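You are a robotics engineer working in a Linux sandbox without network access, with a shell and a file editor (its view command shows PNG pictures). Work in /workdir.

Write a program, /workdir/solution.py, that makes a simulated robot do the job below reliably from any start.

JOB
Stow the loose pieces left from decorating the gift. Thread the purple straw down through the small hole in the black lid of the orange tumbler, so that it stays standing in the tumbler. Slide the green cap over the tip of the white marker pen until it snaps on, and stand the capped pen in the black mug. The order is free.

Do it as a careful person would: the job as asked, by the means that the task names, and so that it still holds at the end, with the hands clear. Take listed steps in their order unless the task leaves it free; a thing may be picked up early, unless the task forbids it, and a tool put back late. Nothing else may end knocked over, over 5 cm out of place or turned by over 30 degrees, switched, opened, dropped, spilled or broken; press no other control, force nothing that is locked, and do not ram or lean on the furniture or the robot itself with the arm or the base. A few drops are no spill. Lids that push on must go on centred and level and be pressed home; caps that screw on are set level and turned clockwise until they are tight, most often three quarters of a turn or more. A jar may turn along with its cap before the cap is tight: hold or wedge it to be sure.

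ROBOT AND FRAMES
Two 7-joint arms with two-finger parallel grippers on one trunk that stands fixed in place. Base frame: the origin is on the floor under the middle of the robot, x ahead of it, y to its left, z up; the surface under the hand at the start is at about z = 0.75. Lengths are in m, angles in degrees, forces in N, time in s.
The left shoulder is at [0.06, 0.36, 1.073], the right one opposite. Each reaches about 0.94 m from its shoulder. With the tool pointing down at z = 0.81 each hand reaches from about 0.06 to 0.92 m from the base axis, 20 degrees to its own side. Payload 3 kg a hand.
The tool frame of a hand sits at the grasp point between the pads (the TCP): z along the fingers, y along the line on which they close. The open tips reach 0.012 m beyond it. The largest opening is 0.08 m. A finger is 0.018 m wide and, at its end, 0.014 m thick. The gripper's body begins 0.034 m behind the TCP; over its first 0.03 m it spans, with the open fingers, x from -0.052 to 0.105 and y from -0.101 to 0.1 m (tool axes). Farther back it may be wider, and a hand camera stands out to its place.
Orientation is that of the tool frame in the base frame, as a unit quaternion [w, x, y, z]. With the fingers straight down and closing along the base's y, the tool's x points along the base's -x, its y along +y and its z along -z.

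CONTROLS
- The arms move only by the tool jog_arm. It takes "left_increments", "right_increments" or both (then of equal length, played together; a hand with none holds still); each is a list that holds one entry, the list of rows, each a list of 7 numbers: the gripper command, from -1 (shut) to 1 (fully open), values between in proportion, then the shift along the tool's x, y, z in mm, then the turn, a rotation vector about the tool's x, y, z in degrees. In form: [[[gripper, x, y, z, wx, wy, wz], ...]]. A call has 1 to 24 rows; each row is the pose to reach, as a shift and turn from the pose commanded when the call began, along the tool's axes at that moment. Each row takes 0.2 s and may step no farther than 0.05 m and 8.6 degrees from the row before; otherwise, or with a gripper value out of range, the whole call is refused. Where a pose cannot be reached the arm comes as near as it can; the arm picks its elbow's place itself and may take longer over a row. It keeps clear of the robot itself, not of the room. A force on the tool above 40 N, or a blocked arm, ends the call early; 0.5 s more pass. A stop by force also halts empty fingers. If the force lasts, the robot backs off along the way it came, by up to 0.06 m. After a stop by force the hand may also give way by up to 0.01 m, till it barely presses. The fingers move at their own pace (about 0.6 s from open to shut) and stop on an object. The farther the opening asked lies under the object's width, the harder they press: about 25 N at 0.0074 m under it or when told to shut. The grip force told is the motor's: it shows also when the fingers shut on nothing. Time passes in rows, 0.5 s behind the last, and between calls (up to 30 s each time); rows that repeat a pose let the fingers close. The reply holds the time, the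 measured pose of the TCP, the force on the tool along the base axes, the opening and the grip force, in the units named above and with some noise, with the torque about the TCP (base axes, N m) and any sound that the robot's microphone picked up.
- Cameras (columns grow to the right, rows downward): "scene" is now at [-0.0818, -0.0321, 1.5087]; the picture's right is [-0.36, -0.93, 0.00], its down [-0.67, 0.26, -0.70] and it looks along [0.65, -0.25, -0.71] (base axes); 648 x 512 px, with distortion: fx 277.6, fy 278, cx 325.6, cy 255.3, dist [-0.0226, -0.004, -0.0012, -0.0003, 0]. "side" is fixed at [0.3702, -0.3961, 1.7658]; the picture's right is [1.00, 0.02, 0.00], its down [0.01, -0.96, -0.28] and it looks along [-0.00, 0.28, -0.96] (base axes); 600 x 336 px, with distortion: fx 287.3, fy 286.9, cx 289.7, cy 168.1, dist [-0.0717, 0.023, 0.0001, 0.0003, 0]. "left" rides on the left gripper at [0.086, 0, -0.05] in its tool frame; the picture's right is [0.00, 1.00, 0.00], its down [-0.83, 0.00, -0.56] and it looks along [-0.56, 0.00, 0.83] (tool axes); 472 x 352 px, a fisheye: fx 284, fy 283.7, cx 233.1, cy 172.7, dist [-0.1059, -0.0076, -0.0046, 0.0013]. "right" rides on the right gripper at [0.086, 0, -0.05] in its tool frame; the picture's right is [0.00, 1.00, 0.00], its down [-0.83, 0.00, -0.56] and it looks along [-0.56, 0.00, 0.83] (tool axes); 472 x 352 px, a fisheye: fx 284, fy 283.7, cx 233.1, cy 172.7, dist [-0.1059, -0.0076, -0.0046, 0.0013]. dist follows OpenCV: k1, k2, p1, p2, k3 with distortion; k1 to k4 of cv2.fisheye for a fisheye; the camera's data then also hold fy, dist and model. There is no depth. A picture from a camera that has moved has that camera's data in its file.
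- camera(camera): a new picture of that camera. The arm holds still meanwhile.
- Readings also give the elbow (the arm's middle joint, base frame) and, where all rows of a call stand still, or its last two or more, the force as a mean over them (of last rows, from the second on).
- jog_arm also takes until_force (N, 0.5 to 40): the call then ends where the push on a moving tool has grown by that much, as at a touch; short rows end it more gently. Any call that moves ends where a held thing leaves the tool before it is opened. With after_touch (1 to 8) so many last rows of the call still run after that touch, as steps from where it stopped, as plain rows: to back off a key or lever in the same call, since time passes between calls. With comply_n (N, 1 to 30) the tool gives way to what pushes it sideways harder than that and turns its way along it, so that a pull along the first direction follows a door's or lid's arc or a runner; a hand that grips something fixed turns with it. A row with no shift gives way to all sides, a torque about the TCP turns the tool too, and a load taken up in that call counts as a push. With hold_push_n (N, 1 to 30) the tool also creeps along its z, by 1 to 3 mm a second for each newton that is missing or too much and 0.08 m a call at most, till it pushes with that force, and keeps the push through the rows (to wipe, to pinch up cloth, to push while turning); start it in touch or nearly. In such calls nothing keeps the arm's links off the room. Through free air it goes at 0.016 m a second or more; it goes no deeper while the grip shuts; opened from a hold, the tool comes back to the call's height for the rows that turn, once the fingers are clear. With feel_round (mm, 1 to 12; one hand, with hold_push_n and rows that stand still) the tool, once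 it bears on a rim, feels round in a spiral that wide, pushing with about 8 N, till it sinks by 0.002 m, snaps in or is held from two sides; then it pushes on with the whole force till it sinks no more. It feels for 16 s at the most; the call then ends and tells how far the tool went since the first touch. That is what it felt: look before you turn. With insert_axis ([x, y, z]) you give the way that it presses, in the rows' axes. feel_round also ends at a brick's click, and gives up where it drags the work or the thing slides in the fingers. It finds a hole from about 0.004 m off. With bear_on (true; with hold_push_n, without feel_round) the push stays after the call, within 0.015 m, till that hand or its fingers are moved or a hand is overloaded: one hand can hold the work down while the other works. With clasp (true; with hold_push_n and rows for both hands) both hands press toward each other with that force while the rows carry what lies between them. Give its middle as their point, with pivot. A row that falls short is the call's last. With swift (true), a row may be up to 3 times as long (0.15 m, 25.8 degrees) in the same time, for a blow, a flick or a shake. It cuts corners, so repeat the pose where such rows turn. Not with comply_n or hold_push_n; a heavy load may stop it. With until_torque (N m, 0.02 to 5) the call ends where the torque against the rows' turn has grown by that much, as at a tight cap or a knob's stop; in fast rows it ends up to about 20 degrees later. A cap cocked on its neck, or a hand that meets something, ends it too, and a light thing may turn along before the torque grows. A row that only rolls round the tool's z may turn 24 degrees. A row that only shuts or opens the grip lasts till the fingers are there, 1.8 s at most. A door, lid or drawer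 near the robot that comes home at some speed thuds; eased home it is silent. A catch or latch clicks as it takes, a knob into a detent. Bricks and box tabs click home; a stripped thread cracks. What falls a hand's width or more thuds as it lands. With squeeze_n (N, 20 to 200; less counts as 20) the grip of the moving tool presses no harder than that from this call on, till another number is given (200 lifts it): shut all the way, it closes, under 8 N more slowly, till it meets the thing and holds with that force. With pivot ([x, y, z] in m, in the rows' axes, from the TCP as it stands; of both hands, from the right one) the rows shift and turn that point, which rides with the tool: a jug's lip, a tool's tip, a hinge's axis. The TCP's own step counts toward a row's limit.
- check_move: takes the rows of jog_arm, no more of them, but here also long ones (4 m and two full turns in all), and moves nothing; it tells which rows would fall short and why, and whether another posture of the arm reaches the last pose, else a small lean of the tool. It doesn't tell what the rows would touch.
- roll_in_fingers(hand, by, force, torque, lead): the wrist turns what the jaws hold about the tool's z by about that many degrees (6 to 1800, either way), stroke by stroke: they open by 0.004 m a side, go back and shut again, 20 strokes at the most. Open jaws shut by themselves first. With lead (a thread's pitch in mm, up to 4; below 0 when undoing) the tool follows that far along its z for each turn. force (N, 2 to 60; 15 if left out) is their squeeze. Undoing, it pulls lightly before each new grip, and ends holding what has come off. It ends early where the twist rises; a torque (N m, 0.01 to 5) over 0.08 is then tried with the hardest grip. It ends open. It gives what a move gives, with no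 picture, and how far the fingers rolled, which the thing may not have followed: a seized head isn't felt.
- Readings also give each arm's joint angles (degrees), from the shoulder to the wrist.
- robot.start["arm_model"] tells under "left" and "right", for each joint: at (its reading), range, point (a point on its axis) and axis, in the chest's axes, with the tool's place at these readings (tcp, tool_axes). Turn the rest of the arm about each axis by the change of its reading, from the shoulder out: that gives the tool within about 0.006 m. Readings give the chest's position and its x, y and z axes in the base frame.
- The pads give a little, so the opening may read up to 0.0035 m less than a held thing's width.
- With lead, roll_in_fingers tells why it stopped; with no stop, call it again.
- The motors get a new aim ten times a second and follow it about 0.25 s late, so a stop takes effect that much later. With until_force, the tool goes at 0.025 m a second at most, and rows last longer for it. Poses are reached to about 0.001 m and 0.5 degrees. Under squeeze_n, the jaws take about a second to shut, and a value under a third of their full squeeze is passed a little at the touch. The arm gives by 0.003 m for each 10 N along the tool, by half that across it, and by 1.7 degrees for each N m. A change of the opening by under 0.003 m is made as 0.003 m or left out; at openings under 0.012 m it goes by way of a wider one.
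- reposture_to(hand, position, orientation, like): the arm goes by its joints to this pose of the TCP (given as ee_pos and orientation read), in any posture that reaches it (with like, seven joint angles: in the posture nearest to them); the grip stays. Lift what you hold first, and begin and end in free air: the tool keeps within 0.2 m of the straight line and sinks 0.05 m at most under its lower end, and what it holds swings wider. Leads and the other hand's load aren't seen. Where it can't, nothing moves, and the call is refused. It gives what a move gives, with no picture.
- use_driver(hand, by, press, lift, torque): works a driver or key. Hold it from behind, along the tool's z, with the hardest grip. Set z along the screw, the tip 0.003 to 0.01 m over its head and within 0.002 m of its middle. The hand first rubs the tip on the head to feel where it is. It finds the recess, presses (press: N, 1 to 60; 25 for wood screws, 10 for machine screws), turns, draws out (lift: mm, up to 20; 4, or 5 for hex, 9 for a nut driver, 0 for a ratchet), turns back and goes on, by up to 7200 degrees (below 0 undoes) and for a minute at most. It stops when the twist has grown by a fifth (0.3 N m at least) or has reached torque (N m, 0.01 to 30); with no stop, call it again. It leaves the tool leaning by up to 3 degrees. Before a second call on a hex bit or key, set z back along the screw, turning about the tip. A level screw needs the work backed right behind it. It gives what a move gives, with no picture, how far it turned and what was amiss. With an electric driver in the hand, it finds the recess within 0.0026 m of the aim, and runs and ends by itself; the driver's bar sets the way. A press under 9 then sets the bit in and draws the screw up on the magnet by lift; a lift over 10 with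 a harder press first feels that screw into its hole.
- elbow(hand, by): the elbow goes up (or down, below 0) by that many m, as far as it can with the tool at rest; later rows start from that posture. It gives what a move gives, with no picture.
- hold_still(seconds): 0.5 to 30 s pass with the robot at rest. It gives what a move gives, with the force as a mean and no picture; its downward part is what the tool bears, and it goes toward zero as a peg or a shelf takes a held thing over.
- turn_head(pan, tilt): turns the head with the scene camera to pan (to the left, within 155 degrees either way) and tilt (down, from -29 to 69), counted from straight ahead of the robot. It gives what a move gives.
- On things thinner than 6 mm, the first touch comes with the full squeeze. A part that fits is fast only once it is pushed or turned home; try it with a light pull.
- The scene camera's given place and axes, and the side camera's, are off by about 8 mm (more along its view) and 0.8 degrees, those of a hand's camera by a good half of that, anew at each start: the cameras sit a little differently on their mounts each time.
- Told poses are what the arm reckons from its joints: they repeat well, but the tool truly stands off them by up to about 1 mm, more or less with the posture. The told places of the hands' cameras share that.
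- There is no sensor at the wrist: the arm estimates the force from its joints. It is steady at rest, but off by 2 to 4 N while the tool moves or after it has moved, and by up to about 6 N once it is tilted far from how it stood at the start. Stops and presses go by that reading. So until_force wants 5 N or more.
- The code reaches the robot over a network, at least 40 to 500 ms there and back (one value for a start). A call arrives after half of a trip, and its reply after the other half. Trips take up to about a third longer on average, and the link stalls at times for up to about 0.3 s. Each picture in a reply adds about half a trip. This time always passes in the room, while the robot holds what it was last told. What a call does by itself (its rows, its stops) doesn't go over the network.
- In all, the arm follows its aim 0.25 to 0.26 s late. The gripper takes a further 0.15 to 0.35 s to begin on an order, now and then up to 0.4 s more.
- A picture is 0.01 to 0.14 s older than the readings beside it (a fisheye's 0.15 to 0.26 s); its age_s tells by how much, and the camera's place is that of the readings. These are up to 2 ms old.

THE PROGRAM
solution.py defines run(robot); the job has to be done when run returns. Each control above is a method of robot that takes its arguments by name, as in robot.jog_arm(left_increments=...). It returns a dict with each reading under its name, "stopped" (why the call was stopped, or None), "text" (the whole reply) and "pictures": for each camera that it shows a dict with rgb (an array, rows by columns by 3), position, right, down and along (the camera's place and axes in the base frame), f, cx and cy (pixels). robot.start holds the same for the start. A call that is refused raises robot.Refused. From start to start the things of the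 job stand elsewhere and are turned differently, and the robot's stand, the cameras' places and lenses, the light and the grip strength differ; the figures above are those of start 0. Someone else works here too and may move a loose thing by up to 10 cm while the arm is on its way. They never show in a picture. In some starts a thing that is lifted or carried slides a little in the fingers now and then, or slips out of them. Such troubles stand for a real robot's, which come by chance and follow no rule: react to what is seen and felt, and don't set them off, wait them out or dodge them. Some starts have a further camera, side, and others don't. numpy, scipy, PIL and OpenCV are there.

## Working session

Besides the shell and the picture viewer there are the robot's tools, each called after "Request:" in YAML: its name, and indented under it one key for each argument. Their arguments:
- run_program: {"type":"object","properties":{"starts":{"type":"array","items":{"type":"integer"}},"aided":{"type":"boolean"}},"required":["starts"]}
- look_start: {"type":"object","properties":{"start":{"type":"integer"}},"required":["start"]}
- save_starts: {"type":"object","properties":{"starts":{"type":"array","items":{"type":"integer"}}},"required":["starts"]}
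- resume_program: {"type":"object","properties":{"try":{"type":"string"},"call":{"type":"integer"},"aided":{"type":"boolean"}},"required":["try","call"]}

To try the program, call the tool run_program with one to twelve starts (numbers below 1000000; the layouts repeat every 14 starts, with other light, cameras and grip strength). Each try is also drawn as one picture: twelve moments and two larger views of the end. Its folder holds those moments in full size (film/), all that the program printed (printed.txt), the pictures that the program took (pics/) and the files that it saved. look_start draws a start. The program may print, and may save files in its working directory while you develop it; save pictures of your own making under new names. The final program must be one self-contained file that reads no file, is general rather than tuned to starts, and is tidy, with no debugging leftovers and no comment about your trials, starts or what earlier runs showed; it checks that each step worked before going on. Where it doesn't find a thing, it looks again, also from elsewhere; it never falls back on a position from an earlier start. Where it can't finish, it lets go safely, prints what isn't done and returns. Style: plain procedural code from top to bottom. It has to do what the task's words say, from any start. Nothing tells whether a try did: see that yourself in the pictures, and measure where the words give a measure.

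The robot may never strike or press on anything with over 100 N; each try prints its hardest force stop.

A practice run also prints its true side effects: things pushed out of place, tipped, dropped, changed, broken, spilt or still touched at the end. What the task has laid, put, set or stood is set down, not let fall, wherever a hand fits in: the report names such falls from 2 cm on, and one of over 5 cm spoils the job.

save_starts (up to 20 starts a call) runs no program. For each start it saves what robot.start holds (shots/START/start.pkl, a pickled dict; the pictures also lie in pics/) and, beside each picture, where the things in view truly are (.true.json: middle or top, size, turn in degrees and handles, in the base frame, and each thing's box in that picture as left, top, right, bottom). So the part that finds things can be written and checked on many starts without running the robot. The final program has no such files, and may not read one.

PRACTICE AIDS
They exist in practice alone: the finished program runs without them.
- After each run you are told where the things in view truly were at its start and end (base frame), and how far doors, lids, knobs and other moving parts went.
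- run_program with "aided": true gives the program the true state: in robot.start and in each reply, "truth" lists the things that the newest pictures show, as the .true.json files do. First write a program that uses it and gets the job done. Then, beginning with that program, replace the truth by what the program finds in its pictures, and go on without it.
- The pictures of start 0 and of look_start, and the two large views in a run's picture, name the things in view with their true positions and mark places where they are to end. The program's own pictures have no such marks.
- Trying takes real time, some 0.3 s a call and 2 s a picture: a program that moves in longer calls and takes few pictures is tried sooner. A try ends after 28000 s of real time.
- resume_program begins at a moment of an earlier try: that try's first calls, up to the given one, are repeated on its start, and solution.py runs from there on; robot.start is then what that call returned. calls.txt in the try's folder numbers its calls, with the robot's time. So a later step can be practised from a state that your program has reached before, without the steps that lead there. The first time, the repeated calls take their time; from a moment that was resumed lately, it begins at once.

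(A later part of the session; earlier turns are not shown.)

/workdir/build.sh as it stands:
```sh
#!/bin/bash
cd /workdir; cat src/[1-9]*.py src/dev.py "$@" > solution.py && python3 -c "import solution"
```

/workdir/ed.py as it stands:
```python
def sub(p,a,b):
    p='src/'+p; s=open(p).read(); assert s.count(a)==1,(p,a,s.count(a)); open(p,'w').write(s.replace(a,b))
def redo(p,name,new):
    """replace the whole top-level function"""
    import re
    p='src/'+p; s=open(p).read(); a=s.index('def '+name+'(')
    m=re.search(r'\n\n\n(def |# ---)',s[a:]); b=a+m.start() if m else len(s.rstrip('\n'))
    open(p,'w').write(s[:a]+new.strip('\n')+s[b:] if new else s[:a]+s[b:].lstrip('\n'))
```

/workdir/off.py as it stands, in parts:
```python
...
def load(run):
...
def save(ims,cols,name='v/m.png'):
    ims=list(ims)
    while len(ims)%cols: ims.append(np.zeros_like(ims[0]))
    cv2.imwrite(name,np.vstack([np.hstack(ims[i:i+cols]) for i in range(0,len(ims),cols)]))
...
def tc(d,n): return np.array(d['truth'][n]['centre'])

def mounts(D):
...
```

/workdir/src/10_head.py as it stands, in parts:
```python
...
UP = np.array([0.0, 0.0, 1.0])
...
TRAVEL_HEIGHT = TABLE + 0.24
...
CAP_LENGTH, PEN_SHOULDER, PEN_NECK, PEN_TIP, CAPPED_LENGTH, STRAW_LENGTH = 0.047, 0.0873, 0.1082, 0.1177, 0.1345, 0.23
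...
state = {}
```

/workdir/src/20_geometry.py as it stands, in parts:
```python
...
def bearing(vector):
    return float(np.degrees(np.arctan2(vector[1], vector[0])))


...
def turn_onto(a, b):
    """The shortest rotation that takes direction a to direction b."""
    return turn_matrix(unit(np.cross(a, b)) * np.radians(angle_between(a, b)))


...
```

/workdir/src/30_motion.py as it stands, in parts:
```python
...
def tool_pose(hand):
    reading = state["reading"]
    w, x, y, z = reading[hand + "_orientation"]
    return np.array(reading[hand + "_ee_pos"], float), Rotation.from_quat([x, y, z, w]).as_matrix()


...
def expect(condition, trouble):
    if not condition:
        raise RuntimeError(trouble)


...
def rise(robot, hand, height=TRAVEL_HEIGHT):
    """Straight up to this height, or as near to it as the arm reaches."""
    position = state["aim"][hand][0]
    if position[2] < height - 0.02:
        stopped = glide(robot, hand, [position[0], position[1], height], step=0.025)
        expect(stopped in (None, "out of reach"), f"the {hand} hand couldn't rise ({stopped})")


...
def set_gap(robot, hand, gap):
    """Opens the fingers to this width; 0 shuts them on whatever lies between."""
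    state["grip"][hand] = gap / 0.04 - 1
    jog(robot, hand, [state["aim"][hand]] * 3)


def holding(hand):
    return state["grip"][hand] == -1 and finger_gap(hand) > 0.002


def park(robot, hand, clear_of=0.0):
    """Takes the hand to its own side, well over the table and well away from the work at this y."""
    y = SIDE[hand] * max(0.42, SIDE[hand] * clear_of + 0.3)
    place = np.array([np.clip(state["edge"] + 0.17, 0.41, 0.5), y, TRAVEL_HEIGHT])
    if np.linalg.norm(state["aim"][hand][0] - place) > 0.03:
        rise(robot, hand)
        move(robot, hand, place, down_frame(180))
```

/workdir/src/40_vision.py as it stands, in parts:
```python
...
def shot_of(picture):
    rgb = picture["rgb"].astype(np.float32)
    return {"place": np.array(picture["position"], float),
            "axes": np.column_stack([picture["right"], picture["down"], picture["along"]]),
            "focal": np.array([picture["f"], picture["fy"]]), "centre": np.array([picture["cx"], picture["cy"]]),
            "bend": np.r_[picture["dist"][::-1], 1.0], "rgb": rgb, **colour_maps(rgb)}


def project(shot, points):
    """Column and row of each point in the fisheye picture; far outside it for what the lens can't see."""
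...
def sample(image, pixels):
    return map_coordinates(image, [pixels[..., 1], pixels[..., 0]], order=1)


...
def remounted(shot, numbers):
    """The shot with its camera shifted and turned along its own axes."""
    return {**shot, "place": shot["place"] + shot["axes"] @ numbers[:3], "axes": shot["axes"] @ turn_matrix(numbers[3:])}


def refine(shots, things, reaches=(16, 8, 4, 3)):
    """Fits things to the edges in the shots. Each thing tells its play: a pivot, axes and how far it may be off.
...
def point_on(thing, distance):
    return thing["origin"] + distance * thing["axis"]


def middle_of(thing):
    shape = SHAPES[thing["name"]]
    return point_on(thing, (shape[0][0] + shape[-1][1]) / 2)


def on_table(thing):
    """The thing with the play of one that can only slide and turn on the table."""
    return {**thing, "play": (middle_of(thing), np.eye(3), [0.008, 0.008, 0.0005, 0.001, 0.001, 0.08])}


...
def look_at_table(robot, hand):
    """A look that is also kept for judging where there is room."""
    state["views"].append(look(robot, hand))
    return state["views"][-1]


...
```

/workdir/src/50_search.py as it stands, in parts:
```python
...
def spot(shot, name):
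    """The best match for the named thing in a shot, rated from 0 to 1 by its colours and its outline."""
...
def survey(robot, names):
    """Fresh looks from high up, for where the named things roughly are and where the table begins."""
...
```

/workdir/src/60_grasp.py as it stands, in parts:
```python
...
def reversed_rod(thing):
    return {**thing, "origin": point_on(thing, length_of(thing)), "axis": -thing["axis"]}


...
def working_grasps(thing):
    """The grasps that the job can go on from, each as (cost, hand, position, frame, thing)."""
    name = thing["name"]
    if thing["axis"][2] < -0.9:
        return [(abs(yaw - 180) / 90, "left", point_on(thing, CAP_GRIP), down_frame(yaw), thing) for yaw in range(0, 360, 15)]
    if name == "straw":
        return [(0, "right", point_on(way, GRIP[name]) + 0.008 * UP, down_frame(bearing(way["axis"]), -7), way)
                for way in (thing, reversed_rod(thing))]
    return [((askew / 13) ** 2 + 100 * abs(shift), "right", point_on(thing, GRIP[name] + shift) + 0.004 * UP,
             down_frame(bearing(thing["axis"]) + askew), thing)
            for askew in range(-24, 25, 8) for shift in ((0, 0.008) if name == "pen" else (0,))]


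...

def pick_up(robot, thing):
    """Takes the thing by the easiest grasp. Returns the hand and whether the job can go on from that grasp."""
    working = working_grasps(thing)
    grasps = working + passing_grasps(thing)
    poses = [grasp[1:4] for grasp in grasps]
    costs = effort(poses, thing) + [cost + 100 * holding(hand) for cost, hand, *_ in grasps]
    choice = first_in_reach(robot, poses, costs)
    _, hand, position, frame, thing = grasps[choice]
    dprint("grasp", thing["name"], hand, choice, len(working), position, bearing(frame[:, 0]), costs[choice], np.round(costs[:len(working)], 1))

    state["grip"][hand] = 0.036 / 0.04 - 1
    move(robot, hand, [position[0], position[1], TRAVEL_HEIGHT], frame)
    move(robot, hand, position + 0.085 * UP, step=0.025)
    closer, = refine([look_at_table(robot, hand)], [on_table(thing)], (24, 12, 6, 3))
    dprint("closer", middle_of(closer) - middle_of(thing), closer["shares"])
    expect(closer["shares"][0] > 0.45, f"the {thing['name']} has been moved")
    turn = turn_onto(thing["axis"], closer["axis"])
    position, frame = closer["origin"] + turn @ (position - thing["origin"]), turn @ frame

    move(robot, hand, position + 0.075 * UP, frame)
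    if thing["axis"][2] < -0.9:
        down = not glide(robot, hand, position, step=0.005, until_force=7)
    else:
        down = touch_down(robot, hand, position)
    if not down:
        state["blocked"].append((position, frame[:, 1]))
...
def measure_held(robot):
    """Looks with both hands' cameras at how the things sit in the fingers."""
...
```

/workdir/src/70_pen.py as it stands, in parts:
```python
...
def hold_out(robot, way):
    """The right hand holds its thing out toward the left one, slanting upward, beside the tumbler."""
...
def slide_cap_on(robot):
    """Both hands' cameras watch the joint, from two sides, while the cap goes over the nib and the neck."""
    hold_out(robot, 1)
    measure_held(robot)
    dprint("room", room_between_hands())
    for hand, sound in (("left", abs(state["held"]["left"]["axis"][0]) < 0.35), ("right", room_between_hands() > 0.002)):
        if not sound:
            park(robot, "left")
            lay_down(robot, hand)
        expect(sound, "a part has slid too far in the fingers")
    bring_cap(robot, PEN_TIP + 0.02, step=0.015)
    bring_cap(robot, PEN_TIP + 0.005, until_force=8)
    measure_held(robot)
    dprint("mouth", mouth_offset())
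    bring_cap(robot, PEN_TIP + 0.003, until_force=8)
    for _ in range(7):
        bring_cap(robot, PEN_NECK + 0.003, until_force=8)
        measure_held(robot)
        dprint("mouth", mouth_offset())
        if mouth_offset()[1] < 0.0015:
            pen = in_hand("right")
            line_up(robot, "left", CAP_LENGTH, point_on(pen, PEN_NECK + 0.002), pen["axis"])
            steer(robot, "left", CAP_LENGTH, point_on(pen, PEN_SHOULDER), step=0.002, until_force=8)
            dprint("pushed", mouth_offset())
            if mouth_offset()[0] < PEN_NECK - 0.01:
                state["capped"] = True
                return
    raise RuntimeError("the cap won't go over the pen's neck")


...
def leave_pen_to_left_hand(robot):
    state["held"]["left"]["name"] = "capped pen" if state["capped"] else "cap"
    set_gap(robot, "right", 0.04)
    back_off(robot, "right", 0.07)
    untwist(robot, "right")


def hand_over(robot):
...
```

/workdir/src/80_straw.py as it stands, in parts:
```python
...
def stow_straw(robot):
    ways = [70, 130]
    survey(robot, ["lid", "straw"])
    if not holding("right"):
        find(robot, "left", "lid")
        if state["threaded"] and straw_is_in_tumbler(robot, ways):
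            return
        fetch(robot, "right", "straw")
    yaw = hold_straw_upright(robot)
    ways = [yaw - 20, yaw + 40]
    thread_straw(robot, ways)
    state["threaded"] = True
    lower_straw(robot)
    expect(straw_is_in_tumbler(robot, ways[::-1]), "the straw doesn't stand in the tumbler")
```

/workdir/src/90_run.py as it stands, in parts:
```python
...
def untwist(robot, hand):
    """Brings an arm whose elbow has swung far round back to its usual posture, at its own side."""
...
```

Request:
run_program:
  starts: [14,17,22,26]
  aided: true

```text
start 14: the program ran to its end; ended at 73 s after 44 calls; force stops 0; side effects: none; picture: runs/011_start14/film.png
truly, at the start (base frame, m): straw middle [0.422, -0.481, 0.754], turned -157.0 degrees; straw hole top [0.45, -0.1, 0.754], turned -100.0 degrees; marker pen middle [0.399, 0.129, 0.758], turned 1.0 degrees; mug top [0.583, 0.191, 0.757], turned -89.0 degrees; candy corn plush toy middle [0.753, 0.142, 0.894]; pouch of peanut butter cups middle [0.655, -0.275, 0.847], turned -112.0 degrees; tumbler lid middle [0.45, -0.1, 0.92], turned -90.0 degrees; mug middle [0.583, 0.173, 0.797], turned -89.0 degrees; black bath bomb box middle [0.748, 0.102, 0.804], turned -79.0 degrees; navy box lid middle [0.856, 0.116, 0.862], turned -78.0 degrees; pouch of crispy chocolates middle [0.8, -0.365, 0.845], turned -102.0 degrees; halloween tumbler middle [0.45, -0.1, 0.836], turned -90.0 degrees; bath bomb box flap middle [0.773, -0.022, 0.803], turned to 0.0 degrees (shut 0.0, open 150.0); marker cap middle [0.417, 0.16, 0.773], turned -90.0 degrees; navy gift box middle [0.856, 0.116, 0.816], turned -78.0 degrees; candy jar lid middle [0.8, -0.55, 0.862], turned -90.0 degrees
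truly, at the end (base frame, m): straw middle [0.422, -0.481, 0.754], turned -157.0 degrees; straw hole top [0.45, -0.1, 0.754], turned -100.0 degrees; marker pen middle [0.399, 0.129, 0.758], turned 1.0 degrees; mug top [0.583, 0.191, 0.757], turned -89.0 degrees; marker cap middle [0.407, 0.307, 0.759], turned -26.0 degrees; mug middle [0.583, 0.173, 0.797], turned -89.0 degrees; wooden gift tag middle [0.59, 0.325, 0.752], turned -82.0 degrees; pouch of peanut butter cups middle [0.655, -0.275, 0.847], turned -112.0 degrees; wooden gift tag middle [0.67, 0.35, 0.752], turned -140.0 degrees; tumbler lid middle [0.45, -0.1, 0.92], turned -90.0 degrees; halloween tumbler middle [0.45, -0.1, 0.836], turned -90.0 degrees; wrapped peanut butter cup middle [0.664, -0.646, 0.762], turned 70.0 degrees; pouch of crispy chocolates middle [0.8, -0.365, 0.845], turned -102.0 degrees; candy jar lid middle [0.8, -0.55, 0.862], turned -90.0 degrees; wrapped peanut butter cup middle [0.648, -0.687, 0.762], turned 110.0 degrees; candy bowl middle [0.68, -0.675, 0.781], turned -90.0 degrees
truly, parts that move: bath bomb box flap turns from 0 (shut) to 150 (open) degrees: 0 at the start, 0 to 0 on the way, 0 at the end

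start 17: the program ran to its end; ended at 67 s after 44 calls; force stops 0; side effects: none; picture: runs/011_start17/film.png
truly, at the start (base frame, m): straw middle [0.477, -0.378, 0.754], turned 136.0 degrees; straw hole top [0.45, -0.05, 0.754], turned -100.0 degrees; marker pen middle [0.399, 0.179, 0.758], turned 1.0 degrees; mug top [0.567, 0.256, 0.757], turned -179.0 degrees; pouch of peanut butter cups middle [0.655, -0.225, 0.847], turned -112.0 degrees; tumbler lid middle [0.45, -0.05, 0.92], turned -90.0 degrees; halloween tumbler middle [0.45, -0.05, 0.836], turned -90.0 degrees; mug middle [0.549, 0.256, 0.797], turned -179.0 degrees; marker cap middle [0.417, 0.21, 0.773], turned -90.0 degrees; pouch of crispy chocolates middle [0.8, -0.315, 0.845], turned -102.0 degrees; candy corn plush toy middle [0.753, 0.192, 0.894]; wooden gift tag middle [0.59, 0.375, 0.752], turned -82.0 degrees; candy jar lid middle [0.8, -0.5, 0.862], turned -90.0 degrees; bath bomb box flap middle [0.773, 0.028, 0.803], turned to 0.0 degrees (shut 0.0, open 150.0); black bath bomb box middle [0.748, 0.152, 0.804], turned -79.0 degrees; candy jar middle [0.8, -0.5, 0.807], turned -90.0 degrees
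truly, at the end (base frame, m): straw middle [0.477, -0.378, 0.754], turned 136.0 degrees; straw hole top [0.45, -0.05, 0.754], turned -100.0 degrees; marker pen middle [0.399, 0.179, 0.758], turned 1.0 degrees; mug top [0.567, 0.256, 0.757], turned -179.0 degrees; marker cap middle [0.42, 0.361, 0.759], turned -40.0 degrees; mug middle [0.549, 0.256, 0.797], turned -179.0 degrees; wooden gift tag middle [0.59, 0.375, 0.752], turned -82.0 degrees; wooden gift tag middle [0.67, 0.4, 0.752], turned -140.0 degrees; pouch of peanut butter cups middle [0.655, -0.225, 0.847], turned -112.0 degrees; wrapped peanut butter cup middle [0.664, -0.596, 0.762], turned 70.0 degrees; wrapped peanut butter cup middle [0.648, -0.637, 0.762], turned 110.0 degrees; candy bowl middle [0.68, -0.625, 0.781], turned -90.0 degrees; tumbler lid middle [0.45, -0.05, 0.92], turned -90.0 degrees; candy jar lid middle [0.8, -0.5, 0.862], turned -90.0 degrees; wrapped peanut butter cup middle [0.703, -0.599, 0.762], turned 30.0 degrees; wrapped peanut butter cup middle [0.683, -0.629, 0.762], turned -90.0 degrees
truly, parts that move: bath bomb box flap turns from 0 (shut) to 150 (open) degrees: 0 at the start, 0 to 0 on the way, 0 at the end

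start 22: the program ran to its end; ended at 68 s after 44 calls; force stops 0; side effects: none; picture: runs/011_start22/film.png
truly, at the start (base frame, m): straw middle [0.404, -0.322, 0.754], turned -62.0 degrees; straw hole top [0.45, 0.0, 0.754], turned -100.0 degrees; marker pen middle [0.399, 0.229, 0.758], turned 1.0 degrees; mug top [0.543, 0.294, 0.757], turned 28.0 degrees; pouch of peanut butter cups middle [0.655, -0.175, 0.847], turned -112.0 degrees; mug middle [0.559, 0.302, 0.797], turned 28.0 degrees; pouch of crispy chocolates middle [0.8, -0.265, 0.845], turned -102.0 degrees; candy corn plush toy middle [0.753, 0.242, 0.894]; tumbler lid middle [0.45, 0.0, 0.92], turned -90.0 degrees; wooden gift tag middle [0.59, 0.425, 0.752], turned -82.0 degrees; wooden gift tag middle [0.67, 0.45, 0.752], turned -140.0 degrees; marker cap middle [0.417, 0.26, 0.773], turned -90.0 degrees; candy jar lid middle [0.8, -0.45, 0.862], turned -90.0 degrees; halloween tumbler middle [0.45, 0.0, 0.836], turned -90.0 degrees; black bath bomb box middle [0.748, 0.202, 0.804], turned -79.0 degrees; navy box lid middle [0.856, 0.216, 0.862], turned -78.0 degrees
truly, at the end (base frame, m): straw middle [0.404, -0.322, 0.754], turned -62.0 degrees; straw hole top [0.45, 0.0, 0.754], turned -100.0 degrees; marker pen middle [0.399, 0.229, 0.758], turned 1.0 degrees; mug top [0.543, 0.294, 0.757], turned 28.0 degrees; marker cap middle [0.416, 0.407, 0.759], turned -32.0 degrees; mug middle [0.559, 0.302, 0.797], turned 28.0 degrees; wooden gift tag middle [0.59, 0.425, 0.752], turned -82.0 degrees; wooden gift tag middle [0.67, 0.45, 0.752], turned -140.0 degrees; wrapped peanut butter cup middle [0.664, -0.546, 0.762], turned 70.0 degrees; wrapped peanut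 butter cup middle [0.648, -0.587, 0.762], turned 110.0 degrees; candy bowl middle [0.68, -0.575, 0.781], turned -90.0 degrees; pouch of peanut butter cups middle [0.655, -0.175, 0.847], turned -112.0 degrees; wrapped peanut butter cup middle [0.683, -0.579, 0.762], turned -90.0 degrees; wrapped peanut butter cup middle [0.702, -0.55, 0.762], turned 30.0 degrees; candy jar lid middle [0.8, -0.45, 0.862], turned -90.0 degrees; wrapped peanut butter cup middle [0.691, -0.609, 0.762], turned -50.0 degrees
truly, parts that move: bath bomb box flap turns from 0 (shut) to 150 (open) degrees: 0 at the start, 0 to 0 on the way, 0 at the end

start 26: the program ran to its end; ended at 77 s after 44 calls; force stops 0; side effects: none; picture: runs/011_start26/film.png
truly, at the start (base frame, m): straw middle [0.413, -0.474, 0.754], turned 89.0 degrees; straw hole top [0.45, -0.1, 0.754], turned -100.0 degrees; marker pen middle [0.399, 0.129, 0.758], turned 1.0 degrees; mug top [0.568, 0.169, 0.757], turned -76.0 degrees; mug middle [0.572, 0.152, 0.797], turned -76.0 degrees; pouch of peanut butter cups middle [0.655, -0.275, 0.847], turned -112.0 degrees; marker cap middle [0.417, 0.16, 0.773], turned -90.0 degrees; tumbler lid middle [0.45, -0.1, 0.92], turned -90.0 degrees; wooden gift tag middle [0.59, 0.325, 0.752], turned -82.0 degrees; black bath bomb box middle [0.748, 0.102, 0.804], turned -79.0 degrees; halloween tumbler middle [0.45, -0.1, 0.836], turned -90.0 degrees; candy corn plush toy middle [0.753, 0.142, 0.894]; pouch of crispy chocolates middle [0.8, -0.365, 0.845], turned -102.0 degrees; wooden gift tag middle [0.67, 0.35, 0.752], turned -140.0 degrees; navy box lid middle [0.856, 0.116, 0.862], turned -78.0 degrees; candy jar lid middle [0.8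, -0.55, 0.862], turned -90.0 degrees
truly, at the end (base frame, m): straw middle [0.413, -0.474, 0.754], turned 89.0 degrees; straw hole top [0.45, -0.1, 0.754], turned -100.0 degrees; marker pen middle [0.399, 0.129, 0.758], turned 1.0 degrees; mug top [0.568, 0.169, 0.757], turned -76.0 degrees; marker cap middle [0.419, 0.308, 0.759], turned -49.0 degrees; mug middle [0.572, 0.152, 0.797], turned -76.0 degrees; wooden gift tag middle [0.59, 0.325, 0.752], turned -82.0 degrees; pouch of peanut butter cups middle [0.655, -0.275, 0.847], turned -112.0 degrees; wooden gift tag middle [0.67, 0.35, 0.752], turned -140.0 degrees; tumbler lid middle [0.45, -0.1, 0.92], turned -90.0 degrees; halloween tumbler middle [0.45, -0.1, 0.836], turned -90.0 degrees; wrapped peanut butter cup middle [0.664, -0.646, 0.762], turned 70.0 degrees; pouch of crispy chocolates middle [0.8, -0.365, 0.845], turned -102.0 degrees; candy jar lid middle [0.8, -0.55, 0.862], turned -90.0 degrees; wrapped peanut butter cup middle [0.648, -0.687, 0.762], turned 110.0 degrees; candy bowl middle [0.68, -0.675, 0.781], turned -90.0 degrees
truly, parts that move: bath bomb box flap turns from 0 (shut) to 150 (open) degrees: 0 at the start, 0 to 0 on the way, 0 at the end
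```

```bash
cd /workdir && cat > t16.py <<'E'
exec(open('off.py').read())
ims=[]
for s in (14,17,22,26):
  D=load(f'011_start{s}'); M=mounts(D)
  for k in list(D)[-4:]:
    d=D[k]; sh=remounted(shot_of(d['pic']),M['left']); c=tc(d,'marker cap'); u,v=project(sh,c).astype(int)
    im=cv2.copyMakeBorder(sh['rgb'][:,:,::-1].astype('uint8'),70,70,70,70,0)[v+10:v+120,u+15:u+125]
    ims.append(cv2.resize(im,None,fx=3,fy=3,interpolation=cv2.INTER_CUBIC))
save(ims,4)
E
python3 t16.py
```

```text
(no output)
```

View /workdir/v/m.png

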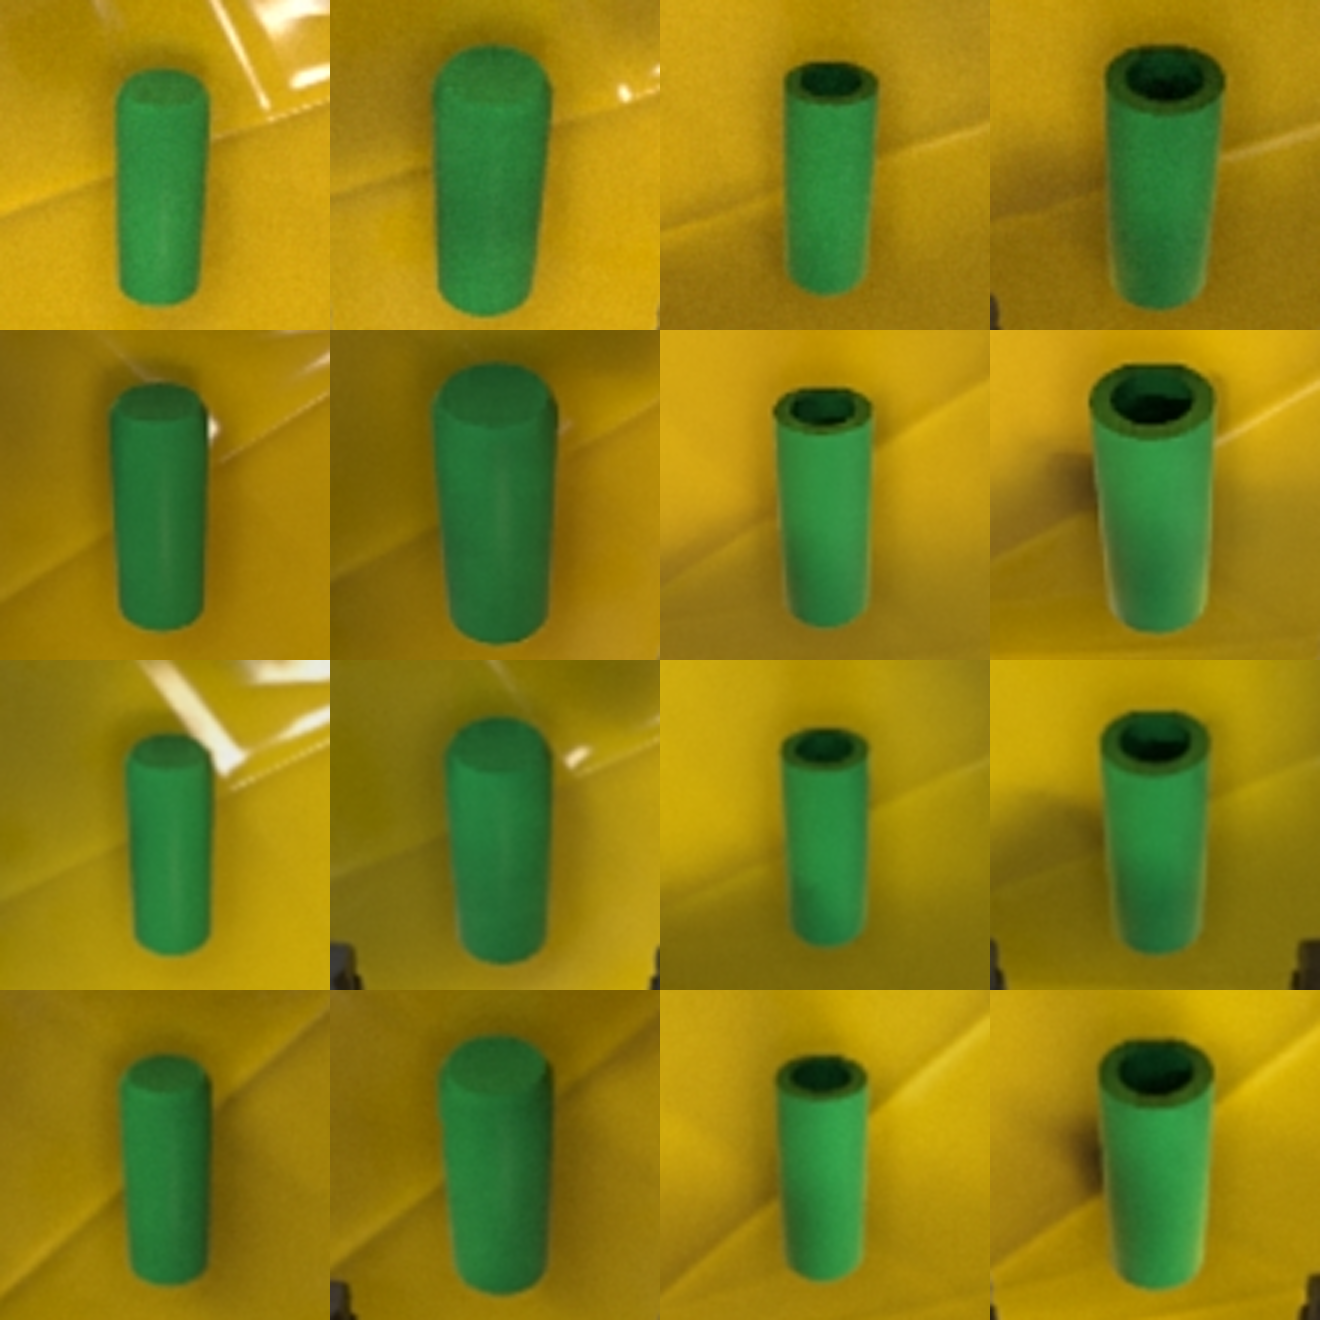

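```bash
cd /workdir && python3 - <<'E'
from ed import *
sub('70_pen.py','''    untwist(robot, "right")''','''    park(robot, "right")''')
sub('80_straw.py','''    survey(robot, ["lid", "straw"])
''','''    untwist(robot, "right")
    survey(robot, ["lid", "straw"])
''')
sub('70_pen.py','''    hold_out(robot, 1)
    measure_held(robot)
''','''    expect(holding("left"), "the cap slipped out")
    hold_out(robot, 1)
    measure_held(robot)
''')
sub('60_grasp.py','''def pick_up(robot, thing):
''','''def mouth_sorted(shot, cap):
    """A lying cap with its axis toward its mouth, which shows as a dark hole in the end that has it."""
    near = cap if (shot["place"] - middle_of(cap)) @ cap["axis"] > 0 else reversed_rod(cap)
    line = point_on(near, CAP_LENGTH) + np.array([[-0.007], [-0.002], [0.002], [0.007]]) * np.cross(UP, near["axis"])
    green = sample(shot["rgb"][..., 1], project(shot, line))
    dprint("mouth", green)
    return {**(near if green[1:3].sum() < 0.75 * green[::3].sum() else reversed_rod(near)), "sorted": True}


def pick_up(robot, thing):
''')
sub('60_grasp.py','''    closer, = refine([look_at_table(robot, hand)], [on_table(thing)], (24, 12, 6, 3))
''','''    shot = look_at_table(robot, hand)
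    closer, = refine([shot], [on_table(thing)], (24, 12, 6, 3))
''')
sub('60_grasp.py','''    turn = turn_onto(thing["axis"], closer["axis"])
''','''    standing = thing["axis"][2] < -0.9
    if thing["name"] == "cap" and not standing and "sorted" not in thing:
        closer = mouth_sorted(shot, closer)
        if closer["axis"] @ thing["axis"] < 0:
            rise(robot, hand)
            return pick_up(robot, closer)
    turn = turn_onto(thing["axis"], closer["axis"])
''')
sub('60_grasp.py','''    if thing["axis"][2] < -0.9:
        down = not''','''    if standing:
        down = not''')
sub('30_motion.py','''    place = np.array([np.clip(state["edge"] + 0.17, 0.41, 0.5), y, TRAVEL_HEIGHT])
''','''    long_load = holding(hand) and state["held"][hand]["name"] in ("straw", "capped pen")
    place = np.array([np.clip(state["edge"] + 0.17, 0.41, 0.5), y, TRAVEL_HEIGHT + 0.07 * long_load])
''')
E
cat > t17.py <<'E'
exec(open('off.py').read())
dprint=print
for s in (14,17,22,26):
  D=load(f'011_start{s}'); M=mounts(D); ks=list(D)
  th=spot(remounted(shot_of(D[ks[-5]]['pic']),M['left']),'cap')
  for k in ks[-4::2]:
    sh=remounted(shot_of(D[k]['pic']),M['left']); c,=refine([sh],[on_table(th)],(24,12,6,3)); print(s,round(bearing(mouth_sorted(sh,c)['axis'])),c['shares'])
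E
python3 t17.py
cat > src/s_drop.py <<'E'


# ---- dev: let go of things at chosen moments
_plain=_run
def _let_go(robot,hand):
    dprint("*** LET GO",hand,tool_pose(hand)[0])
    set_gap(robot,hand,0.035); set_gap(robot,hand,0)
def _hook(name,hand,before,when=lambda *a:True):
    f=globals()[name]; done=[]
    def g(robot,*a,**k):
        if before and not done and when(*a): done.append(1); _let_go(robot,hand)
        r=f(robot,*a,**k)
        if not before and not done and when(*a): done.append(1); _let_go(robot,hand)
        return r
    globals()[name]=g
def _run(robot):
    for case in SCENES[int(abs(robot.start["left_ee_pos"][0])*1e4+abs(robot.start["right_ee_pos"][1])*1e4)%len(SCENES)]:
        dprint("*** CASE",case)
        if case=="cap": _hook("fetch","left",False,lambda h,n:n=="cap")
        if case=="cap2": _hook("hold_out","left",False)
        if case=="pen": _hook("fetch","right",False,lambda h,n:n=="pen")
        if case=="pen2": _hook("hold_out","right",False)
        if case=="capped": _hook("leave_pen_to_left_hand","left",False)
        if case=="straw": _hook("fetch","right",False,lambda h,n:n=="straw")
        if case=="straw2": _hook("hold_straw_upright","right",False)
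    _plain(robot)
E
echo 'SCENES=[["cap","straw"],["capped","straw2"]]' > src/s_case.py; ./build.sh src/s_drop.py src/s_case.py
```

```text
mouth [113.0888 119.0827 120.4443 118.3297]
14 -116 [1.]
mouth [70.8159 40.2581 40.0716 77.3472]
14 -116 [1.]
mouth [83.6502 84.0034 83.7886 89.8951]
17 -130 [1.]
mouth [80.5332 60.4139 46.4447 79.2248]
17 -130 [1.]
mouth [94.3381 96.8215 96.4287 97.3374]
22 -123 [1.]
mouth [80.547  44.1433 46.9029 75.94  ]
22 -122 [1.]
mouth [ 86.921   90.4736  90.8449 102.1109]
26 -139 [1.]
mouth [78.5036 36.2123 36.6457 71.5001]
26 -139 [1.]
```

Request:
run_program:
  starts: [2,4,10,7]
  aided: true

```text
start 2: the program ran to its end; ended at 831 s after 492 calls; force stops 0; side effects: none; picture: runs/012_start2/film.png
truly, at the start (base frame, m): straw middle [0.37, -0.263, 0.754], turned 73.0 degrees; straw hole top [0.45, 0.0, 0.754], turned -100.0 degrees; marker pen middle [0.399, 0.229, 0.758], turned 1.0 degrees; mug top [0.558, 0.226, 0.757], turned -160.0 degrees; tumbler lid middle [0.45, 0.0, 0.92], turned -90.0 degrees; pouch of peanut butter cups middle [0.655, -0.175, 0.847], turned -112.0 degrees; halloween tumbler middle [0.45, 0.0, 0.836], turned -90.0 degrees; candy corn plush toy middle [0.753, 0.242, 0.894]; mug middle [0.541, 0.22, 0.797], turned -160.0 degrees; black bath bomb box middle [0.748, 0.202, 0.804], turned -79.0 degrees; navy box lid middle [0.856, 0.216, 0.862], turned -78.0 degrees; marker cap middle [0.417, 0.26, 0.773], turned -90.0 degrees; pouch of crispy chocolates middle [0.8, -0.265, 0.845], turned -102.0 degrees; wooden gift tag middle [0.59, 0.425, 0.752], turned -82.0 degrees; wooden gift tag middle [0.67, 0.45, 0.752], turned -140.0 degrees; bath bomb box flap middle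 [0.773, 0.078, 0.803], turned to 0.0 degrees (shut 0.0, open 150.0)
truly, at the end (base frame, m): straw middle [0.449, 0.0, 0.869], turned 64.0 degrees; straw hole top [0.45, 0.0, 0.754], turned -100.0 degrees; marker pen middle [0.56, 0.226, 0.816], turned 142.0 degrees; mug top [0.558, 0.226, 0.757], turned -160.0 degrees; marker cap middle [0.56, 0.226, 0.868], turned 110.0 degrees; wooden gift tag middle [0.59, 0.425, 0.752], turned -82.0 degrees; mug middle [0.541, 0.22, 0.797], turned -160.0 degrees; wooden gift tag middle [0.67, 0.45, 0.752], turned -140.0 degrees; wrapped peanut butter cup middle [0.664, -0.546, 0.762], turned 70.0 degrees; wrapped peanut butter cup middle [0.648, -0.587, 0.762], turned 110.0 degrees; candy bowl middle [0.68, -0.575, 0.781], turned -90.0 degrees; pouch of peanut butter cups middle [0.655, -0.175, 0.847], turned -112.0 degrees; wrapped peanut butter cup middle [0.683, -0.579, 0.762], turned -90.0 degrees; wrapped peanut butter cup middle [0.702, -0.55, 0.762], turned 30.0 degrees; candy jar lid middle [0.8, -0.45, 0.862], turned -90.0 degrees; wrapped peanut butter cup middle [0.691, -0.609, 0.762], turned -50.0 degrees
truly, parts that move: bath bomb box flap turns from 0 (shut) to 150 (open) degrees: 0 at the start, 0 to 0 on the way, 0 at the end
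Setback: the capped pen can't be made out in the fingers
Setback: the straw slipped out
Setback: the straw is nowhere to be seen
Setback: the straw is nowhere to be seen
Setback: the straw is nowhere to be seen
Setback: the straw is nowhere to be seen
Setback: the straw is nowhere to be seen
Not done: the straw is not in the tumbler

start 4: the program ran to its end; ended at 696 s after 301 calls; force stops 0; side effects: none; picture: runs/012_start4/film.png
truly, at the start (base frame, m): straw middle [0.398, -0.238, 0.754], turned 29.0 degrees; straw hole top [0.4, 0.0, 0.754], turned -100.0 degrees; marker pen middle [0.349, 0.229, 0.758], turned 1.0 degrees; mug top [0.503, 0.285, 0.757], turned -105.0 degrees; pouch of peanut butter cups middle [0.605, -0.175, 0.847], turned -112.0 degrees; tumbler lid middle [0.4, 0.0, 0.92], turned -90.0 degrees; mug middle [0.498, 0.268, 0.797], turned -105.0 degrees; candy corn plush toy middle [0.703, 0.242, 0.894]; pouch of crispy chocolates middle [0.75, -0.265, 0.845], turned -102.0 degrees; halloween tumbler middle [0.4, 0.0, 0.836], turned -90.0 degrees; wooden gift tag middle [0.54, 0.425, 0.752], turned -82.0 degrees; marker cap middle [0.367, 0.26, 0.773], turned -90.0 degrees; wooden gift tag middle [0.62, 0.45, 0.752], turned -140.0 degrees; black bath bomb box middle [0.698, 0.202, 0.804], turned -79.0 degrees; navy box lid middle [0.806, 0.216, 0.862], turned -78.0 degrees; bath bomb box flap middle [0.723, 0.078, 0.803], turned to 0.0 degrees (shut 0.0, open 150.0)
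truly, at the end (base frame, m): straw middle [0.401, 0.001, 0.869], turned 15.0 degrees; straw hole top [0.4, 0.0, 0.754], turned -100.0 degrees; marker pen middle [0.504, 0.285, 0.816], turned -87.0 degrees; marker cap middle [0.504, 0.285, 0.868], turned -85.0 degrees; mug middle [0.498, 0.268, 0.797], turned -105.0 degrees; wooden gift tag middle [0.54, 0.425, 0.752], turned -82.0 degrees; wooden gift tag middle [0.62, 0.45, 0.752], turned -140.0 degrees; wrapped peanut butter cup middle [0.614, -0.546, 0.762], turned 70.0 degrees; wrapped peanut butter cup middle [0.598, -0.587, 0.762], turned 110.0 degrees; candy bowl middle [0.63, -0.575, 0.781], turned -90.0 degrees; pouch of peanut butter cups middle [0.605, -0.175, 0.847], turned -112.0 degrees; wrapped peanut butter cup middle [0.633, -0.579, 0.762], turned -90.0 degrees; wrapped peanut butter cup middle [0.652, -0.55, 0.762], turned 30.0 degrees; candy jar lid middle [0.75, -0.45, 0.862], turned -90.0 degrees; wrapped peanut butter cup middle [0.641, -0.609, 0.762], turned -50.0 degrees; wrapped peanut butter cup middle [0.664, -0.585, 0.762], turned -10.0 degrees
truly, parts that move: bath bomb box flap turns from 0 (shut) to 150 (open) degrees: 0 at the start, 0 to 0 on the way, 0 at the end
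Setback: the right hand couldn't rise (the held thing left the tool)
Setback: the capped pen can't be made out in the fingers
Setback: the straw isn't in view
Setback: something is in the way of the straw

start 10: the program ran to its end; ended at 462 s after 263 calls; force stops 1, the hardest at 40 N; side effects: none; picture: runs/012_start10/film.png
truly, at the start (base frame, m): straw middle [0.503, -0.404, 0.754], turned -30.0 degrees; straw hole top [0.5, -0.05, 0.754], turned -100.0 degrees; marker pen middle [0.449, 0.179, 0.758], turned 1.0 degrees; mug top [0.577, 0.178, 0.757], turned -19.0 degrees; mug middle [0.594, 0.172, 0.797], turned -19.0 degrees; tumbler lid middle [0.5, -0.05, 0.92], turned -90.0 degrees; halloween tumbler middle [0.5, -0.05, 0.836], turned -90.0 degrees; marker cap middle [0.467, 0.21, 0.773], turned -90.0 degrees; candy corn plush toy middle [0.803, 0.192, 0.894]; pouch of peanut butter cups middle [0.705, -0.225, 0.847], turned -112.0 degrees; black bath bomb box middle [0.798, 0.152, 0.804], turned -79.0 degrees; wooden gift tag middle [0.64, 0.375, 0.752], turned -82.0 degrees; navy box lid middle [0.906, 0.166, 0.862], turned -78.0 degrees; wooden gift tag middle [0.72, 0.4, 0.752], turned -140.0 degrees; pouch of crispy chocolates middle [0.85, -0.315, 0.845], turned -102.0 degrees
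truly, at the end (base frame, m): straw middle [0.499, -0.05, 0.869], turned 163.0 degrees; straw hole top [0.5, -0.05, 0.754], turned -100.0 degrees; marker pen middle [0.459, -0.233, 0.758], turned -179.0 degrees; mug top [0.578, 0.178, 0.757], turned -19.0 degrees; wooden gift tag middle [0.64, 0.375, 0.752], turned -82.0 degrees; marker cap middle [0.514, 0.21, 0.759], turned -90.0 degrees; pouch of peanut butter cups middle [0.705, -0.225, 0.847], turned -112.0 degrees; wooden gift tag middle [0.72, 0.4, 0.752], turned -140.0 degrees; mug middle [0.595, 0.172, 0.797], turned -19.0 degrees; wrapped peanut butter cup middle [0.714, -0.596, 0.762], turned 70.0 degrees; wrapped peanut butter cup middle [0.698, -0.637, 0.762], turned 110.0 degrees; candy bowl middle [0.73, -0.625, 0.781], turned -90.0 degrees; tumbler lid middle [0.5, -0.05, 0.92], turned -90.0 degrees; candy jar lid middle [0.85, -0.5, 0.862], turned -90.0 degrees; wrapped peanut butter cup middle [0.753, -0.599, 0.762], turned 30.0 degrees; wrapped peanut butter cup middle [0.733, -0.629, 0.762], turned -90.0 degrees
truly, parts that move: bath bomb box flap turns from 0 (shut) to 150 (open) degrees: 0 at the start, 0 to 0 on the way, 0 at the end
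Setback: the fingers missed the pen
Setback: something is in the way to the cap
Setback: something is in the way to the cap
Setback: something is in the way to the cap
Setback: something is in the way to the cap
Setback: the cap has been moved
Not done: the capped pen is not in the mug
Setback: the straw slipped out

start 7: the program ran to its end; ended at 481 s after 265 calls; force stops 4, the hardest at 40 N; side effects: none; picture: runs/012_start7/film.png
truly, at the start (base frame, m): straw middle [0.329, -0.304, 0.754], turned 166.0 degrees; straw hole top [0.4, -0.05, 0.754], turned -100.0 degrees; marker pen middle [0.349, 0.179, 0.758], turned 1.0 degrees; mug top [0.503, 0.217, 0.757], turned 156.0 degrees; pouch of peanut butter cups middle [0.605, -0.225, 0.847], turned -112.0 degrees; candy corn plush toy middle [0.703, 0.192, 0.894]; mug middle [0.487, 0.224, 0.797], turned 156.0 degrees; tumbler lid middle [0.4, -0.05, 0.92], turned -90.0 degrees; black bath bomb box middle [0.698, 0.152, 0.804], turned -79.0 degrees; navy box lid middle [0.806, 0.166, 0.862], turned -78.0 degrees; halloween tumbler middle [0.4, -0.05, 0.836], turned -90.0 degrees; pouch of crispy chocolates middle [0.75, -0.315, 0.845], turned -102.0 degrees; wooden gift tag middle [0.54, 0.375, 0.752], turned -82.0 degrees; wooden gift tag middle [0.62, 0.4, 0.752], turned -140.0 degrees; navy gift box middle [0.806, 0.166, 0.816], turned -78.0 degrees; bath bomb box flap middle [0.723, 0.028, 0.803], turned to 0.0 degrees (shut 0.0, open 150.0)
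truly, at the end (base frame, m): straw middle [0.399, -0.05, 0.869], turned 35.0 degrees; straw hole top [0.4, -0.05, 0.754], turned -100.0 degrees; marker pen middle [0.502, 0.216, 0.816], turned -79.0 degrees; mug top [0.503, 0.217, 0.757], turned 156.0 degrees; marker cap middle [0.502, 0.216, 0.868], turned -114.0 degrees; wooden gift tag middle [0.54, 0.375, 0.752], turned -82.0 degrees; mug middle [0.487, 0.224, 0.797], turned 156.0 degrees; wooden gift tag middle [0.62, 0.4, 0.752], turned -140.0 degrees; pouch of peanut butter cups middle [0.605, -0.225, 0.847], turned -112.0 degrees; wrapped peanut butter cup middle [0.614, -0.596, 0.762], turned 70.0 degrees; wrapped peanut butter cup middle [0.598, -0.637, 0.762], turned 110.0 degrees; candy bowl middle [0.63, -0.625, 0.781], turned -90.0 degrees; candy jar lid middle [0.75, -0.5, 0.862], turned -90.0 degrees; tumbler lid middle [0.4, -0.05, 0.92], turned -90.0 degrees; wrapped peanut butter cup middle [0.652, -0.6, 0.762], turned 30.0 degrees; wrapped peanut butter cup middle [0.633, -0.629, 0.762], turned -90.0 degrees
truly, parts that move: bath bomb box flap turns from 0 (shut) to 150 (open) degrees: 0 at the start, 0 to 0 on the way, 0 at the end
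Setback: the cap slipped out
Setback: the pen slipped out
Setback: the fingers missed the straw
Setback: the straw slipped out
```

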